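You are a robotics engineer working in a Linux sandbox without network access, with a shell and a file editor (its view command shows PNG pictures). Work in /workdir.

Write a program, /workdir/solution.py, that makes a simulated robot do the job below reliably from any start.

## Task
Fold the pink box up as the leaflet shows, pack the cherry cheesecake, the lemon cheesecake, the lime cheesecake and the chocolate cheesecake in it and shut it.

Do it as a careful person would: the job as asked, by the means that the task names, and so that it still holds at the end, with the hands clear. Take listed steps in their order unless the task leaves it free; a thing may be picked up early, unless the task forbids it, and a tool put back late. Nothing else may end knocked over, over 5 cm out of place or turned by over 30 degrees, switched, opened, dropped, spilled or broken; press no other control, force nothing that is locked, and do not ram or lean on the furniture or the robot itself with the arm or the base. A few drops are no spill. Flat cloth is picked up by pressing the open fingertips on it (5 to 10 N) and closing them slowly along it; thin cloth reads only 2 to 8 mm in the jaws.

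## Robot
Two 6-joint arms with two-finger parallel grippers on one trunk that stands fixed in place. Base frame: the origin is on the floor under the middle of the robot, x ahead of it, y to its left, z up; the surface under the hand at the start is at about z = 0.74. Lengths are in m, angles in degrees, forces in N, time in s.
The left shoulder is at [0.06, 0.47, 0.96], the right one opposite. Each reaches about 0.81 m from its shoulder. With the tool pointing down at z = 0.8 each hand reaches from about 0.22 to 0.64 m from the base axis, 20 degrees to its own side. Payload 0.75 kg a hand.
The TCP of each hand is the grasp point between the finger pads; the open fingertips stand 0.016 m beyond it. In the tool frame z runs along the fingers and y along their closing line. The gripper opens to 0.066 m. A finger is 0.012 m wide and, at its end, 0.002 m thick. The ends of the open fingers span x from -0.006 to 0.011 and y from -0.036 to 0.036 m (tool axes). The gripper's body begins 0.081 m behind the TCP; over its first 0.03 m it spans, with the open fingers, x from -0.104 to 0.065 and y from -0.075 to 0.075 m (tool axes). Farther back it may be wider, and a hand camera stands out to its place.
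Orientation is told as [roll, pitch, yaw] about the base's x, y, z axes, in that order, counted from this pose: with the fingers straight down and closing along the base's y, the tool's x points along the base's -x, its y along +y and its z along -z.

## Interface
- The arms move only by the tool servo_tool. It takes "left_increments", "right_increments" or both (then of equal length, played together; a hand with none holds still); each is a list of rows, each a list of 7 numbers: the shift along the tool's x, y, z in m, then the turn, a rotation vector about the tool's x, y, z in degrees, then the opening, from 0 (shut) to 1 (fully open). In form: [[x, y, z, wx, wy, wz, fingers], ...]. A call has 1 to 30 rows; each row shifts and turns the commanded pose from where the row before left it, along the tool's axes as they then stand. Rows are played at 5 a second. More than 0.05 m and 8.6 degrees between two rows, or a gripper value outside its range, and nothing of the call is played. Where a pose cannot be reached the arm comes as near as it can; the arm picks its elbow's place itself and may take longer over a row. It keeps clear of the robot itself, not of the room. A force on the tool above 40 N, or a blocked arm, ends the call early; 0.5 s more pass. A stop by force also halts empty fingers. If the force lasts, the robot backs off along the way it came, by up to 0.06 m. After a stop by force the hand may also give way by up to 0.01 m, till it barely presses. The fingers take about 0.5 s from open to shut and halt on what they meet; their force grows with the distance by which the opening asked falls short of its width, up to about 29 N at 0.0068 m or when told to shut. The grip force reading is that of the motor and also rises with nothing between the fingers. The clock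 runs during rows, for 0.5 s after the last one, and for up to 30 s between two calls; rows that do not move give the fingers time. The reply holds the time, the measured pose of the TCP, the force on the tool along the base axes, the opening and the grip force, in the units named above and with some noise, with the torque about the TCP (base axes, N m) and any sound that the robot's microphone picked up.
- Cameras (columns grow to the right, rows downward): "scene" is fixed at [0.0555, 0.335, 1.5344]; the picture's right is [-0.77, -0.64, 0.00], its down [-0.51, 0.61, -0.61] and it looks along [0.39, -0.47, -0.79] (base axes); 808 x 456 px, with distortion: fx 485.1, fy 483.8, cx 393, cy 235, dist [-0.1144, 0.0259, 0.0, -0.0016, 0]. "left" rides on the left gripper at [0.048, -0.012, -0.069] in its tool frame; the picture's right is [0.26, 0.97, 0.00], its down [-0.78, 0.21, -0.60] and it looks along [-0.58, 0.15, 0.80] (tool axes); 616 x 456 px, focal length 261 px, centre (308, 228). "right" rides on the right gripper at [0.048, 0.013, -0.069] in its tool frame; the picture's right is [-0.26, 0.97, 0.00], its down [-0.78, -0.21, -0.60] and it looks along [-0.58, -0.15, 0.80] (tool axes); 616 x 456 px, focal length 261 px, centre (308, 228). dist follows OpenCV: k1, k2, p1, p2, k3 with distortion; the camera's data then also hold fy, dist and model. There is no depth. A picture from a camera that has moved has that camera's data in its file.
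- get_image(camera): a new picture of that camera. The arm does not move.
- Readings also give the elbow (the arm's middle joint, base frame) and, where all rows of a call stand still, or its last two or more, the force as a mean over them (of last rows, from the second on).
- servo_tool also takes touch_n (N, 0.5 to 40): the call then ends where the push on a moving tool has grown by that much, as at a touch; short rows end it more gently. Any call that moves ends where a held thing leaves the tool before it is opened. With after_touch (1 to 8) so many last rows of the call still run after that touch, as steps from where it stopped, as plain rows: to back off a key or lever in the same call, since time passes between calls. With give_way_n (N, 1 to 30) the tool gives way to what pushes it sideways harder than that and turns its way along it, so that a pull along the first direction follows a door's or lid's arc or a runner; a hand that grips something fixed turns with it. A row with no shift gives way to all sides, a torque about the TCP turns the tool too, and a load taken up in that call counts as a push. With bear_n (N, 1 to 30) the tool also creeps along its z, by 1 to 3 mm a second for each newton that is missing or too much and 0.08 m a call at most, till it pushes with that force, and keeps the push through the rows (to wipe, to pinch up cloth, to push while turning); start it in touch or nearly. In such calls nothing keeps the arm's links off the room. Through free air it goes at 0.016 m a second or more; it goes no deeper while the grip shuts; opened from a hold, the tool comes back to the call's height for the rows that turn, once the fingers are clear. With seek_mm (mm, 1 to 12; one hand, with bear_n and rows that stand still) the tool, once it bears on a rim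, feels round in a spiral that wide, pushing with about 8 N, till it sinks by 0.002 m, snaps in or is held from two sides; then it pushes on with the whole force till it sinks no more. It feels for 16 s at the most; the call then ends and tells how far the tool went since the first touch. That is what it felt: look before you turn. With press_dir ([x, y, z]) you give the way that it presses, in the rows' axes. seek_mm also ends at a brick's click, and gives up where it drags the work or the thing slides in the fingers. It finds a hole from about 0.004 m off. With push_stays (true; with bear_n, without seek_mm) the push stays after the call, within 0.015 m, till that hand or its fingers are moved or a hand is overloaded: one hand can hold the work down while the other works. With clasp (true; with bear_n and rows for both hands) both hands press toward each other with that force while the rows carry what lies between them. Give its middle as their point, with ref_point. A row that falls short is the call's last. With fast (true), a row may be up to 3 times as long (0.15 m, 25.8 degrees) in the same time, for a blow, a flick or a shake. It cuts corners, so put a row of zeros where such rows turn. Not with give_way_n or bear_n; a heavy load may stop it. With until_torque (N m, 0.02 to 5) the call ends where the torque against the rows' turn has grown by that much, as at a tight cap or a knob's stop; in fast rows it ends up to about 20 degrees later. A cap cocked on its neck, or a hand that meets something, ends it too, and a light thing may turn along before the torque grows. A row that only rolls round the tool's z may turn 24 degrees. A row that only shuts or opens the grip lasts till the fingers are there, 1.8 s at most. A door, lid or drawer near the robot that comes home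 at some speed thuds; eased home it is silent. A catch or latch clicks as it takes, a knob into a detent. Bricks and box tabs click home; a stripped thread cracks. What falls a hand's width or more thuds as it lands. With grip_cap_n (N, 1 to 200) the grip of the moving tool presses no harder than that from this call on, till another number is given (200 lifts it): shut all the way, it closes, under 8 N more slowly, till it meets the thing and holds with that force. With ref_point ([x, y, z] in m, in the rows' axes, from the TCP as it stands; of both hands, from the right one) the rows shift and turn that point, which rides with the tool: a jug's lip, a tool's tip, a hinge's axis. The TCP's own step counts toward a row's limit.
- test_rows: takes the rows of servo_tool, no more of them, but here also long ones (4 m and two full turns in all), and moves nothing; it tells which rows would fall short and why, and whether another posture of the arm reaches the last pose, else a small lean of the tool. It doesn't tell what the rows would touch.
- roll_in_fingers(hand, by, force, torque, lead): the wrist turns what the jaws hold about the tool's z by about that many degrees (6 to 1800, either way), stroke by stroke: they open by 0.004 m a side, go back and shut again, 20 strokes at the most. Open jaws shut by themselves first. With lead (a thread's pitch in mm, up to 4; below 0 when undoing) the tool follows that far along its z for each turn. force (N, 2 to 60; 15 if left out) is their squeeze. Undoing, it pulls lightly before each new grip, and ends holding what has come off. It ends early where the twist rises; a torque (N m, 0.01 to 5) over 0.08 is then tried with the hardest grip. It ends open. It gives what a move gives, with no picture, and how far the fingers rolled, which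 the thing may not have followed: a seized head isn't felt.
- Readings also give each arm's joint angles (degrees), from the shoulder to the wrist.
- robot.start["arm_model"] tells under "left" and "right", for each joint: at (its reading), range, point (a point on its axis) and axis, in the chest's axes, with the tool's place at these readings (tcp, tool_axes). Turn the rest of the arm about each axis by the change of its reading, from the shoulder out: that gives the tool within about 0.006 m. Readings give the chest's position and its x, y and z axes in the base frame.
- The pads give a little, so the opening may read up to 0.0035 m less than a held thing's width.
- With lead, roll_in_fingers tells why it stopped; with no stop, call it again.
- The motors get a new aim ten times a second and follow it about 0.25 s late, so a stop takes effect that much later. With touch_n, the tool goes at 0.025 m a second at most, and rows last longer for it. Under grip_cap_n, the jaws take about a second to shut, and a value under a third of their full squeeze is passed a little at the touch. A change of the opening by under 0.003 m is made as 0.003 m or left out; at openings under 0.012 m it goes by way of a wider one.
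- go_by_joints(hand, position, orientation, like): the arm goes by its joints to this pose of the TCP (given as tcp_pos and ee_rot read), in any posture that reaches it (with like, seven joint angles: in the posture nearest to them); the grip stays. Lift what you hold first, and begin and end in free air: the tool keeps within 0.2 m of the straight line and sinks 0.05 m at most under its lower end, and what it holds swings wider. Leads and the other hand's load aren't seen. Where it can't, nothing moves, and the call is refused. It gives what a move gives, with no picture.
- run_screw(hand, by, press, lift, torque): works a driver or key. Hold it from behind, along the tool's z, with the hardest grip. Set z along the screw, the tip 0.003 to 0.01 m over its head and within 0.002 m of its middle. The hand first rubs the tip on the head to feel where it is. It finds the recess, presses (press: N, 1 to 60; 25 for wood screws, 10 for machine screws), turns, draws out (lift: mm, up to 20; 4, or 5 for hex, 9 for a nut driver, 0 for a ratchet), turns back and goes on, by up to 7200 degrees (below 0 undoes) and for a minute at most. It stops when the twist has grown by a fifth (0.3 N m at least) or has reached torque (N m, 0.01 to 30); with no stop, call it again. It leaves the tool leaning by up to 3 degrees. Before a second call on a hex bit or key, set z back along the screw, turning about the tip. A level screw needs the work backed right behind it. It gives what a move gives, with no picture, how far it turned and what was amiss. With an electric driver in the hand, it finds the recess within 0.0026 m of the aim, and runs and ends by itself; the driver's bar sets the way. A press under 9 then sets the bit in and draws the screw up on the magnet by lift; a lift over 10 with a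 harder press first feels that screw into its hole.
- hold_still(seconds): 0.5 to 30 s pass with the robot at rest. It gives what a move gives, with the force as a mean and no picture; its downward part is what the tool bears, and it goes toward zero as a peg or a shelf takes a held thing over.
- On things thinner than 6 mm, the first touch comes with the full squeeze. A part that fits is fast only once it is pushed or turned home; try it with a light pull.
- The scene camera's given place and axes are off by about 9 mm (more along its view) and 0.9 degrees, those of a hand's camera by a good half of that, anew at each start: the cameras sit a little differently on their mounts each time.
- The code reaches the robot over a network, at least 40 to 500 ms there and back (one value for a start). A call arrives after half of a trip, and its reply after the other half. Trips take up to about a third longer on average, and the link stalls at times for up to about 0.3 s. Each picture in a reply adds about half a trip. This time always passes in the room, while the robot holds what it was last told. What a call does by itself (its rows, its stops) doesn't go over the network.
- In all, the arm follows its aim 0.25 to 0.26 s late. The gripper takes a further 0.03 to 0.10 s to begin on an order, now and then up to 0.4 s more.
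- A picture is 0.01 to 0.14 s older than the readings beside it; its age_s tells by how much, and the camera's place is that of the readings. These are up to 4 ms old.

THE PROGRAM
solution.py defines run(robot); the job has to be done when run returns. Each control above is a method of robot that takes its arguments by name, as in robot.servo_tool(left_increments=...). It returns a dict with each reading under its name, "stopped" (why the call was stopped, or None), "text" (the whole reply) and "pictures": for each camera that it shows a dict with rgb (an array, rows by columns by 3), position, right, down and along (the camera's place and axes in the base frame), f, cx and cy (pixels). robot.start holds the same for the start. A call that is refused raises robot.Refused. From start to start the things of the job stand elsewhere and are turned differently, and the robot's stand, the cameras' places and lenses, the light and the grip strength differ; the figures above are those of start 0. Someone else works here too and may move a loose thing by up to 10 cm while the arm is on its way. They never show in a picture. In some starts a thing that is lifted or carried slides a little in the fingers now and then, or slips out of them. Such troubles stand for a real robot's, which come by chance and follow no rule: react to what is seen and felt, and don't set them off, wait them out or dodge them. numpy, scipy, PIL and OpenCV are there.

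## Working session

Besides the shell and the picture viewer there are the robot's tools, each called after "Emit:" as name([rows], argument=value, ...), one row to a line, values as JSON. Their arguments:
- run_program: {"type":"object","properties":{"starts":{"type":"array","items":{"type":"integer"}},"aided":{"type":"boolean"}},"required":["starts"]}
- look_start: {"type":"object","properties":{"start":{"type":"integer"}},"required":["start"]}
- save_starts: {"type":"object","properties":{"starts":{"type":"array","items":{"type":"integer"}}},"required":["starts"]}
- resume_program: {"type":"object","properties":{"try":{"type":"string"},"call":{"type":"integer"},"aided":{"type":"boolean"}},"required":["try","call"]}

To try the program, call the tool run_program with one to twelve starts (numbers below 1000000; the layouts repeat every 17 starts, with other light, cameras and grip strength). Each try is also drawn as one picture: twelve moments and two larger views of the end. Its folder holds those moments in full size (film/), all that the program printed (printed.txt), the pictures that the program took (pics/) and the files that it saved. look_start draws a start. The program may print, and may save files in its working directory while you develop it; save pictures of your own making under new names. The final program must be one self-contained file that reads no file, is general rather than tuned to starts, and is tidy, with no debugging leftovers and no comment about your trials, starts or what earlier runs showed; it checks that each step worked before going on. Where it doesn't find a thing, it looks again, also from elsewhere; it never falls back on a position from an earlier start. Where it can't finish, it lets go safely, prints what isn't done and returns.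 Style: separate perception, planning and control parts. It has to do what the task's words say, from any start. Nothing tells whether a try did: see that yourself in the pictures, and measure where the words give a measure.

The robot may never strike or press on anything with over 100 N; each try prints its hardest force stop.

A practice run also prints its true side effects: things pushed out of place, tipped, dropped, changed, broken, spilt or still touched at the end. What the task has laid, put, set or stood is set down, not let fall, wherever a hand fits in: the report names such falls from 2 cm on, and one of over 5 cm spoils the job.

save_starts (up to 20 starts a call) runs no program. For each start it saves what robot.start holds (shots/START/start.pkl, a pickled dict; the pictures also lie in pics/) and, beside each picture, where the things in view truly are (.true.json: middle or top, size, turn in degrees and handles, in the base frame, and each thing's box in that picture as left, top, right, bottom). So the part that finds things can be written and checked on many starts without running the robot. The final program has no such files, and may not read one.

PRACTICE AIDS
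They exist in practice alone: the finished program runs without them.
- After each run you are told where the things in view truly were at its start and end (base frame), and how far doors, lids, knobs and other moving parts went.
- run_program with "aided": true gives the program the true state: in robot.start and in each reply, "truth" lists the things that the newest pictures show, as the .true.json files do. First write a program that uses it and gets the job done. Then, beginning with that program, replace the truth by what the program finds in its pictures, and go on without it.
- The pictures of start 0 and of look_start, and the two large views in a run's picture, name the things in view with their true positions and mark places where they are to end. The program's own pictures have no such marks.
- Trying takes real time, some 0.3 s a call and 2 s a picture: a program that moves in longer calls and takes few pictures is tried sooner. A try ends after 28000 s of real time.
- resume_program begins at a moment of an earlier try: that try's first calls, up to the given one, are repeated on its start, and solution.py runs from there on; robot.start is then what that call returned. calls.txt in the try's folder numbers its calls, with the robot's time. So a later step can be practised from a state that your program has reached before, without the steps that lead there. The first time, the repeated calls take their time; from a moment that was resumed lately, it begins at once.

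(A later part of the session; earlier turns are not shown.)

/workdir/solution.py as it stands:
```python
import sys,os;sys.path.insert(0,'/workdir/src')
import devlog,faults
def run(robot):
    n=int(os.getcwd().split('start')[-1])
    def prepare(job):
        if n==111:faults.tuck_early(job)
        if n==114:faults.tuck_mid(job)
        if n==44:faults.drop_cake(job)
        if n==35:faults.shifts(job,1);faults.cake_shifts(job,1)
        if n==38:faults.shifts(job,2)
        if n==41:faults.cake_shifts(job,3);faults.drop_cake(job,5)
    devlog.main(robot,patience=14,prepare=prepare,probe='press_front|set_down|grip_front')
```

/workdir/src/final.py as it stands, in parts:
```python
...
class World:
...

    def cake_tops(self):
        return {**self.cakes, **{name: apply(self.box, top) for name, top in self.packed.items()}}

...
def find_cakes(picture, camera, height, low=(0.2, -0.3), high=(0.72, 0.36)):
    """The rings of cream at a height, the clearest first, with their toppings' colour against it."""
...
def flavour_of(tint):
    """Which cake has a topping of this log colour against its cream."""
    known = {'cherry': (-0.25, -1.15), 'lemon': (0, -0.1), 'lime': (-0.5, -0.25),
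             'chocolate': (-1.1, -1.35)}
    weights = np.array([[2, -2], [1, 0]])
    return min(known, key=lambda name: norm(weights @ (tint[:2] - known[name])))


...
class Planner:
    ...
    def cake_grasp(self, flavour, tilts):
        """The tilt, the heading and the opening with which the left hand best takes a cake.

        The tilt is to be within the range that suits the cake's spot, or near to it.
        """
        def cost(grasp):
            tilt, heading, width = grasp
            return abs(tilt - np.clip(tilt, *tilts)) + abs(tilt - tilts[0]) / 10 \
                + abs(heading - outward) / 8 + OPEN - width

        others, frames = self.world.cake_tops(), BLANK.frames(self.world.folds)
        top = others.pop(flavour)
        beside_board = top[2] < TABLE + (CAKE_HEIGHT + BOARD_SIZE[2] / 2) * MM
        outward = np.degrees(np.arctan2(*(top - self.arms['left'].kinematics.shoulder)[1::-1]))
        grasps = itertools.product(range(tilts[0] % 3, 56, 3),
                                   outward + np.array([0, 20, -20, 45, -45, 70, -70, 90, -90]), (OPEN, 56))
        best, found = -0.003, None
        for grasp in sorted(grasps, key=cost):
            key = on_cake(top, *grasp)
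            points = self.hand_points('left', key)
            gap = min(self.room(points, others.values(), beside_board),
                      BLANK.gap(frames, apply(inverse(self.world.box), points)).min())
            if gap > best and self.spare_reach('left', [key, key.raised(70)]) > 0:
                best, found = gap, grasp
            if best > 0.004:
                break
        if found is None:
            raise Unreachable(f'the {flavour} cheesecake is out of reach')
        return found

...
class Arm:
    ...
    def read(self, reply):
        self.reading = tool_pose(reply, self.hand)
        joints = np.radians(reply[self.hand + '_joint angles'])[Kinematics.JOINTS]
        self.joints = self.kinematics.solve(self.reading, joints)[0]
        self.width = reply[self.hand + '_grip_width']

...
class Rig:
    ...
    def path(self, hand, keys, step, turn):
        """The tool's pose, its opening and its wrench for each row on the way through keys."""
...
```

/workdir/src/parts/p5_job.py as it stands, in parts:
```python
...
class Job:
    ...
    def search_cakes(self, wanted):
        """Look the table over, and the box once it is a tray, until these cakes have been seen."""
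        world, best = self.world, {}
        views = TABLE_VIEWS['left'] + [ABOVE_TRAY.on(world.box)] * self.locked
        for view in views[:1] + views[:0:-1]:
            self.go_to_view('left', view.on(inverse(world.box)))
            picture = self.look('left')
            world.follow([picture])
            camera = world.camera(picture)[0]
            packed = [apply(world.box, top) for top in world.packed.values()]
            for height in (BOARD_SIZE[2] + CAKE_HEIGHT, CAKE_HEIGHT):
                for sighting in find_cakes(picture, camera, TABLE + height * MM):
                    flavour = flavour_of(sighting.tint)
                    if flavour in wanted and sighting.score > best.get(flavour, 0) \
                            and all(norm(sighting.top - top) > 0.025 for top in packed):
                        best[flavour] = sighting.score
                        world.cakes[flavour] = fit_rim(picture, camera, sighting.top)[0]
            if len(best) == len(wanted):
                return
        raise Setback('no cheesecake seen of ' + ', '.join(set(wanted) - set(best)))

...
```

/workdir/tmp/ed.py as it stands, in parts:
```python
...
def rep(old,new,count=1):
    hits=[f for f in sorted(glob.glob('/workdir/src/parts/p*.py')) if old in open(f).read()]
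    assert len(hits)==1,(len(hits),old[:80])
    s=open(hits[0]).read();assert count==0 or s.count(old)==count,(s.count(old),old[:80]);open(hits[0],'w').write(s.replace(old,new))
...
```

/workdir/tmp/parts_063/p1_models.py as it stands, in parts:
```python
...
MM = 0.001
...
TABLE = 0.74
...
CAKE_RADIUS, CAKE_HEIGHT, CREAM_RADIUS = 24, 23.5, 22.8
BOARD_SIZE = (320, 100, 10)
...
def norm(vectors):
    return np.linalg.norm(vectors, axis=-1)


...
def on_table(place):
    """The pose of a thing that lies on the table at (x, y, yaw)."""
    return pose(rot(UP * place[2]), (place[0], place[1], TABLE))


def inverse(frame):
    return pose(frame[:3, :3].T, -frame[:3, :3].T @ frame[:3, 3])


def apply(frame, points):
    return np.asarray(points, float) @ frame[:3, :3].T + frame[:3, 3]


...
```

```bash
cd /workdir/tmp; cat > e67.py <<'EOF'
from ed import *
rep('''    def cake_tops(self):
''','''    def over_board(self, point):
        return self.board is None or bool(np.all(
            np.abs(apply(inverse(on_table(self.board)), point)[:2]) < np.array(BOARD_SIZE[:2]) * MM / 2))

    def cake_tops(self):
''')
rep('''            for height in (BOARD_SIZE[2] + CAKE_HEIGHT, CAKE_HEIGHT):
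                for sighting in find_cakes(picture, camera, TABLE + height * MM):
                    flavour = flavour_of(sighting.tint)
                    if flavour in wanted and sighting.score > best.get(flavour, 0) \\
                            and all(norm(sighting.top - top) > 0.025 for top in packed):
                        best[flavour] = sighting.score
''','''            for base in (BOARD_SIZE[2], 0):
                for sighting in find_cakes(picture, camera, TABLE + (base + CAKE_HEIGHT) * MM):
                    flavour = flavour_of(sighting.tint)
                    score = sighting.score + 0.25 * (world.over_board(sighting.top) == bool(base))
                    if flavour in wanted and score > best.get(flavour, 0) \\
                            and all(norm(sighting.top - top) > 0.025 for top in packed):
                        best[flavour] = score
''')
rep('''        beside_board = top[2] < TABLE + (CAKE_HEIGHT + BOARD_SIZE[2] / 2) * MM
''','')
rep("others.values(), beside_board),","others.values(), not self.world.over_board(top)),")
EOF
python3 e67.py; cd ..; ./build.sh; cd tmp; python3 q16.py; grep -n "def apply" -A4 ../src/parts/p1_models.py
```

```text
2690 final.py
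[838, 835, 833, 831, 829, 828, 827, 827, 827, 827, 828, 829, 831, 833, 835, 837, 813] [[-3.0, -16.0, -2.0], [-2.0, -9.0, -4.0], [0.0, 0.0, -9.0], [3.0, 9.0, -14.0], [5.0, 18.0, -19.0], [8.0, 27.0, -24.0], [10.0, 36.0, -29.0], [12.0, 45.0, -34.0], [15.0, 54.0, -39.0]]
rt111 ['lem(12, 20)->12 0 66', 'lim(24, 31)->24 0 66', 'cho(26, 31)->26 0 66'] 0.2s
rt114 ['lem(12, 20)->12 0 66', 'lim(24, 31)->24 0 66', 'cho(26, 31)->26 0 66'] 0.1s
art35 ['lem(12, 20)->12 0 66', 'lim(24, 31)->24 0 66', 'cho(26, 31)->26 0 66'] 0.2s
art36 ['lem(12, 20)->12 0 66', 'lim(26, 31)->26 0 66', 'cho(28, 31)->28 0 66'] 0.1s
art38 ['lem(26, 31)->26 0 66', 'lim(12, 20)->12 0 66', 'cho(6, 20)->6 0 66'] 0.2s
art41 ['lem(12, 20)->12 0 66', 'lim(24, 31)->24 0 66', 'cho(26, 31)->26 0 66'] 0.2s
art42 ['lem(12, 20)->12 0 66', 'lim(24, 31)->24 0 66', 'cho(26, 31)->26 0 66'] 0.2s
art44 ['lem(31, 31)->31 -20 66', 'lim(16, 20)->16 0 66', 'cho(12, 20)->12 0 66'] 0.2s
(384, 69) (10, np.float64(-31.062480357480347), 66) (10, np.float64(-25.374476886722825), 66) 0.1s
(392, 80) (10, np.float64(-29.592845330393963), 66) (10, np.float64(-25.374476886722825), 66) 0.1s
(400, 58) (10, np.float64(-5.469094970111932), 66) (10, np.float64(-0.37447688672282453), 66) 0.1s
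(420, 42) (10, np.float64(-94.93208742826485), 66) (10, np.float64(-90.37447688672282), 66) 0.1s
108:def apply(frame, points):
109-    return np.asarray(points, float) @ frame[:3, :3].T + frame[:3, 3]
110-
111-
112-def axes_pose(axes, position):
```

```bash
cd /workdir; cat build.sh; python3 -m pyflakes src/final.py 2>&1 | head; cp src/final.py solution.py; cp src/final.py tmp/final_067.py; python3 -c "import solution;print('ok')"; grep -n -i "trial\|earlier run\|debug\|TODO" solution.py | head; awk 'length>105' solution.py | wc -l
```

```text
#!/bin/bash
cd /workdir/src; cat parts/p[1-5]_*.py > final.py; python3 -m pyflakes final.py 2>/dev/null; python3 -c "import final"; wc -l final.py
python3.13: No module named pyflakes
ok
6
```

```bash
cd /workdir; cat src/parts/p4_control.py
```

```text
# ==================================================================================================
# Control: the soft arms, and the calls to the robot
# ==================================================================================================

class Arm:
    """An arm's readings, its commanded pose, and a model of how its joints sag, rub and give."""

    STIFFNESS = np.array([165.0, 210, 300, 80, 150, 13])
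    MOST_PUSH = 31                           # keeps the force reading under the robot's stop

    def __init__(self, start, hand):
        self.hand, self.kinematics = hand, Kinematics(start, hand)
        self.read(start)
        self.mount = inverse(self.reading) @ camera_pose(start['pictures'][hand])
        self.opening = self.width / MM
        self.way = np.zeros(6)               # in which each joint last moved, from -1 to 1
        self.holding = False                 # whether it would matter if the jaws lost their hold
        self.adrift = False                  # whether the commanded pose is only roughly known
        self.play = np.radians([0, 1.25, 0.35, 0, 0, 0, 0.17, 1.1, 0.47, 0.15, 0.25, 0.18, 2, 1.7])
        self.play_covariance = np.diag(np.radians(
            [0.03, 0.25, 0.2, 0.1, 0.1, 0.05, 0.05, 0.25, 0.12, 0.05, 0.08, 0.05, 1, 0.5]) ** 2)
        self.stand_still()

    def read(self, reply):
        self.reading = tool_pose(reply, self.hand)
        joints = np.radians(reply[self.hand + '_joint angles'])[Kinematics.JOINTS]
        self.joints = self.kinematics.solve(self.reading, joints)[0]
        self.width = reply[self.hand + '_grip_width']

    def stand_still(self):
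        """Take the measured pose as the commanded one."""
        self.commanded, self.aim, self.wrench = self.reading, self.joints, np.zeros(6)

    def lag(self, joints, way):
        """The matrix that takes the figures of sag and friction to reading less command."""
        far = norm(self.kinematics.stretch(self.kinematics.forward(joints))[:2]) - 0.45
        matrix = np.c_[np.eye(6), -np.diag(way), np.zeros((6, 2))]
        matrix[1, 12:] = far, -way[1] * far
        return matrix

    def command(self, joints, wrench):
        """The pose to command so that the joints come to these and the tool pushes with a wrench."""
        self.way = np.clip(self.way + (joints - self.aim) / np.radians(0.12), -1, 1)
        self.aim, self.wrench = joints, wrench
        size = norm(wrench[:3])
        lag = self.lag(joints, self.way * (1 - 0.5 * min(1, size / 18))) @ self.play
        jacobian = self.kinematics.jacobian(joints)[1]
        if size > 1:
            friction = self.STIFFNESS * (self.lag(joints, np.zeros(6)) @ self.play - lag)
            rub = np.linalg.lstsq(jacobian.T, friction, rcond=1e-3)[0][:3] @ wrench[:3] / size
            wrench = wrench * min(1, max(10, self.MOST_PUSH - rub) / size)
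        return self.kinematics.forward(joints - lag + jacobian.T @ wrench / self.STIFFNESS)

    def learn(self, before):
        """Refine the figures of sag and friction after a move through free air."""
        commanded, error = self.kinematics.solve(self.commanded, self.joints)
        moved = (self.joints - before) * self.way > np.radians(0.3)
        short = (self.aim - self.joints) * self.way > np.radians(0.05)
        use = (np.abs(self.way) > 0.99) & (moved | short)
        matrix = self.lag(self.joints, self.way)[use]
        surprise = (self.joints - commanded)[use] - matrix @ self.play
        if error > 1e-4 or not use.any() or np.abs(surprise).max() > np.radians(2):
            return
        drift = [0.01, 0.06, 0.04, 0.02, 0.02, 0.02, 0.01, 0.05, 0.03, 0.01, 0.01, 0.01, 0, 0]
        covariance = self.play_covariance + np.diag(np.radians(drift) ** 2)
        noise = np.diag(np.radians([0.06, 0.15, 0.15, 0.1, 0.1, 0.15])[use] ** 2)
        gain = covariance @ matrix.T @ np.linalg.inv(matrix @ covariance @ matrix.T + noise)
        self.play = self.play + gain @ surprise
        self.play_covariance = covariance - gain @ matrix @ covariance


def split(start, end, least=0):
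    """The shifts and turns of the rows from one pose to another, each with the pose it ends at."""
    change, rows = inverse(start) @ end, []
    shift, turn = change[:3, 3], rotvec(change[:3, :3])
    count = int(max(norm(shift) / 0.049, np.degrees(norm(turn)) / 8.5, least)) + 1
    for i in range(count):
        row = np.r_[rot(-turn * i / count) @ shift / count, np.degrees(turn / count)]
        start = start @ pose(rot(turn / count), row[:3])
        rows.append((row.tolist(), start))
    return rows


class Rig:
    """Moves the hands through keys and takes the pictures."""

    FULL_GRIP = 200

    def __init__(self, robot):
        self.robot = robot
        self.arms = {hand: Arm(robot.start, hand) for hand in HANDS}
        self.world = World(robot.start, self.arms)
        self.planner = Planner(self.world)
        self.goal = {hand: Key(self.world.tool(hand)) for hand in HANDS}
        self.clicks = 0

    def call(self, control, **arguments):
        try:
            reply = getattr(self.robot, control)(**arguments)
        except self.robot.Refused as refusal:
            raise Refusal(f'{control} was refused: {refusal}') from refusal
        if control != 'get_image':
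            for arm in self.arms.values():
                arm.read(reply)
        self.clicks += sum(line.count('click') for line in reply['text'].splitlines()
                           if line.startswith('heard'))
        return reply

    def anchor(self, hand, commanded, joints):
        """Command a pose outright, in the posture nearest to these joints."""
        turn = Rotation.from_matrix(commanded[:3, :3] @ FINGERS_DOWN).as_euler('xyz', degrees=True)
        reply = self.call('go_by_joints', hand=hand, position=commanded[:3, 3].tolist(),
                          orientation=turn.tolist(),
                          like=np.degrees(np.insert(joints, 2, 0)).tolist())
        self.arms[hand].adrift = False
        return reply

    def check(self, reply, moving=()):
        """Halt the moving hands if a call was cut short; returns the reason if it is harmless."""
        reason = reply['stopped'] or ''.join(re.findall(r'.*out of reach.*', reply['text']))
        slipped = 'left the tool' in reason
        if not reason or slipped and not any(
                arm.holding and hand in reason for hand, arm in self.arms.items()):
            return reason
        for hand in moving:
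            arm = self.arms[hand]
            arm.stand_still()
            arm.commanded = arm.command(arm.joints, np.zeros(6))
            self.goal[hand] = Key(self.world.tool(hand))
        self.resume()
        raise (Slipped if slipped else Unreachable if 'out of reach' in reason else Setback)(reason)

    def resume(self, poses=None):
        """Restore the commanded poses, for which a stop has put the measured ones."""
        measured = {hand: arm.reading for hand, arm in self.arms.items()}
        for hand, arm in self.arms.items():
            commanded = (poses or {}).get(hand, arm.commanded)
            try:
                self.anchor(hand, commanded, arm.joints)
            except Refusal:
                arm.adrift = True
                self.call('servo_tool', **{hand + '_increments': [
                    row + [arm.opening / OPEN] for row, _ in split(measured[hand], commanded)]})

    def look(self, camera):
        return self.world.picture(camera, self.call('get_image', camera=camera)['pictures'][camera])

    def wait(self, seconds):
        if self.check(self.call('hold_still', seconds=seconds)):
            self.resume()

    def gap(self, hand):
        """The opening that the jaws read, in millimetres."""
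        return self.arms[hand].width / MM

    def error(self, hand):
        return apply(self.world.tool(hand), TIP) - self.goal[hand].tip

    def path(self, hand, keys, step, turn):
        """The tool's pose, its opening and its wrench for each row on the way through keys."""
        arm, last, path = self.arms[hand], self.goal[hand], []
        opening, wrench = arm.opening, arm.wrench
        for key in keys:
            opening = float(np.clip(opening if key.width is None else key.width, 0, OPEN))
            swing = rotvec(key.pose[:3, :3] @ last.pose[:3, :3].T)
            shift, more = key.tip - last.tip, key.wrench - wrench
            count = int(np.ceil(max(norm(shift) / MM / step, np.degrees(norm(swing)) / turn,
                                    norm(more[:3]) / 6, key.rows, 1)))
            for part in np.arange(1, count + 1) / count:
                axes = rot(swing * part) @ last.pose[:3, :3]
                path.append((pose(axes, last.tip + shift * part - axes @ TIP), opening,
                             wrench + more * part))
            last, wrench = key, key.wrench
        joints = [arm.aim]
        for tool, _, _ in path:
            joints.append(self.planner.joints(hand, tool, joints[-1]))
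        return [(q, opening, wrench) for q, (_, opening, wrench) in zip(joints[1:], path)]

    def rows(self, hand, path):
        """The rows that command a path, each with the pose that it ends at."""
        arm, rows = self.arms[hand], []
        for joints, opening, wrench in path:
            last, swing = arm.commanded, np.abs(joints - arm.aim).max()
            arm.commanded = arm.command(joints, wrench)
            arm.holding &= opening <= arm.opening
            arm.opening = opening
            rows += [(row + [opening / OPEN], end)
                     for row, end in split(last, arm.commanded, swing / 0.25)]
        return rows

    def play(self, rows, options):
        """Play the hands' rows, which are equal in number, going on after harmless stops."""
        done, count = 0, max(map(len, rows.values()))
        while done < count:
            increments = {hand + '_increments': [row for row, _ in rows[hand][done:done + 30]]
                          for hand in rows}
            reason = self.check(self.call('servo_tool', **increments, **options), rows)
            stopped_in = re.search(r'row (\d+)', reason)
            done = min(count, done + (max(1, int(stopped_in[1])) if stopped_in else 30))
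            if reason:
                self.resume({hand: rows[hand][done - 1][1] for hand in rows})

    def move(self, frame=None, step=30, turn=7, rest=1, grip=None, free=False, **keys):
        """Take one hand or both through keys in a frame, by so many mm and degrees a row.

        rest rows of standing still follow. grip caps the jaws' force from now on. A free move
        touches nothing, so that the arms' play can be learnt from it.
        """
        frame = np.eye(4) if frame is None else frame
        keys = {hand: [key.on(frame) for key in (k if isinstance(k, list) else [k])]
                for hand, k in keys.items()}
        paths = {hand: self.path(hand, keys[hand], step, turn) for hand in keys}
        before = {hand: self.arms[hand].joints for hand in keys}
        rows = {hand: self.rows(hand, paths[hand]) for hand in keys}
        count = max(map(len, rows.values())) + rest
        for hand in keys:
            row, last = rows[hand][-1]
            rows[hand] += [([0.0] * 6 + row[6:], last)] * (count - len(rows[hand]))
            self.goal[hand] = Key(keys[hand][-1].pose)
        self.play(rows, {} if grip is None else {'grip_cap_n': grip})
        for hand in keys if free else ():
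            self.arms[hand].learn(before[hand])

    def set_jaws(self, hand, width, grip=FULL_GRIP, rest=1):
        self.move(grip=grip, rest=rest, **{hand: self.goal[hand].jaws(width, rows=3)})

    def grasp(self, hand, thing, widths, grip=FULL_GRIP, rest=1):
        """Shut the jaws on a thing that has to read between two widths."""
        self.set_jaws(hand, 0, grip, rest)
        if self.gap(hand) > widths[1]:
            self.wait(1.5)
        if not widths[0] < self.gap(hand) < widths[1]:
            raise Setback(f'{thing} is not between the fingers')
        self.arms[hand].holding = True

    def jump(self, hand, key):
        """Go by the joints to a key in the base frame; this also fixes the commanded pose."""
        arm = self.arms[hand]
        before = arm.aim = arm.joints
        near = norm(key.tip - apply(self.world.tool(hand), TIP)) < 0.03
        joints = self.planner.joints(hand, key.pose, before) if near \
            else self.planner.posture(hand, key.pose)
        commanded = arm.command(joints, np.zeros(6))
        reply = self.anchor(hand, commanded, joints)
        arm.commanded, self.goal[hand] = commanded, Key(key.pose)
        if self.check(reply, [hand]):
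            self.resume()
        arm.learn(before)

    def travel(self, hand, key, frame=None, lowest=0):
        """Go through free air to a key."""
        def go(straight):
            keys = self.planner.route(hand, self.goal[hand], key, lowest, straight)
            self.move(turn=8, free=True, **{hand: keys})

        key = key if frame is None else key.on(frame)
        try:
            go(straight=True)
        except Unreachable:
            go(straight=False)
        if norm(self.error(hand)) > 0.012 or self.arms[hand].adrift:
            with contextlib.suppress(Refusal):
                self.jump(hand, key)

    def approach(self, hand, keys, frame=None, tolerance=2):
        """Go straight through free air, and correct until the fingertips are at the last key."""
        self.move(frame, step=14, free=True, **{hand: keys})
        with contextlib.suppress(Unreachable):
            for _ in range(3):
                if norm(self.error(hand)) > tolerance * MM:
                    self.arms[hand].aim = self.arms[hand].joints
                    self.move(free=True, **{hand: self.goal[hand]})

    def rebase(self, hand, key):
        """Take a key as the hand's goal, without counting the change as a move of its joints."""
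        arm = self.arms[hand]
        arm.aim, self.goal[hand] = self.planner.joints(hand, key.pose, arm.joints), Key(key.pose)
```

```bash
cd /workdir; cat > tmp/lint.py <<'EOF'
import ast,builtins,symtable,sys,re,collections
src=open('/workdir/src/final.py').read();sys.path.insert(0,'/workdir/src');import final
def walk(t):
    for s in t.get_symbols():
        if s.is_global() and s.is_referenced() and not hasattr(final,s.get_name()) and not hasattr(builtins,s.get_name()):print('undefined',s.get_name(),t.get_name())
        if t.get_type()=='function' and s.is_local() and s.is_assigned() and not s.is_referenced() and s.get_name()!='_' and not any(s.get_name() in [x.get_name() for x in c.get_symbols()] for c in t.get_children()):print('unused local',s.get_name(),t.get_name())
    for c in t.get_children():walk(c)
walk(symtable.symtable(src,'f','exec'))
words=collections.Counter(re.findall(r'\w+',src));tree=ast.parse(src)
defs={n.name for n in ast.walk(tree) if isinstance(n,(ast.FunctionDef,ast.ClassDef))}|{n.id for n in ast.walk(tree) if isinstance(n,ast.Name) and isinstance(n.ctx,ast.Store)}|{n.attr for n in ast.walk(tree) if isinstance(n,ast.Attribute) and isinstance(n.ctx,ast.Store)}
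print('once',[d for d in defs if words[d]==1])
import numpy as np,cv2
attrs={n.attr for n in ast.walk(tree) if isinstance(n,ast.Attribute)}
from scipy.spatial.transform import Rotation
known=set().union(*[dir(x) for x in(np,np.ndarray,np.linalg,cv2,list,dict,str,set,re,collections.Counter,Rotation,final.itertools,final.functools,final.contextlib)])|defs
print('attrs',sorted(attrs-known))
EOF
python3 tmp/lint.py
```

```text
undefined bearing top
undefined height top
undefined point top
undefined tilt top
undefined heading top
undefined end top
undefined turn top
unused local local hand_gap
unused local away finger_edges
unused local block robot_parts
unused local elbow robot_parts
unused local frames silhouettes
unused local cover search
unused local now sweep
unused local need_slack station
unused local paths move
unused local step steps
unused local back go_to_view
unused local key drag
unused local pull drag
once []
attrs ['Refused', 'choice', 'default_rng', 'equations', 'needs', 'parent', 'simplices', 'uniform', 'wish']
```

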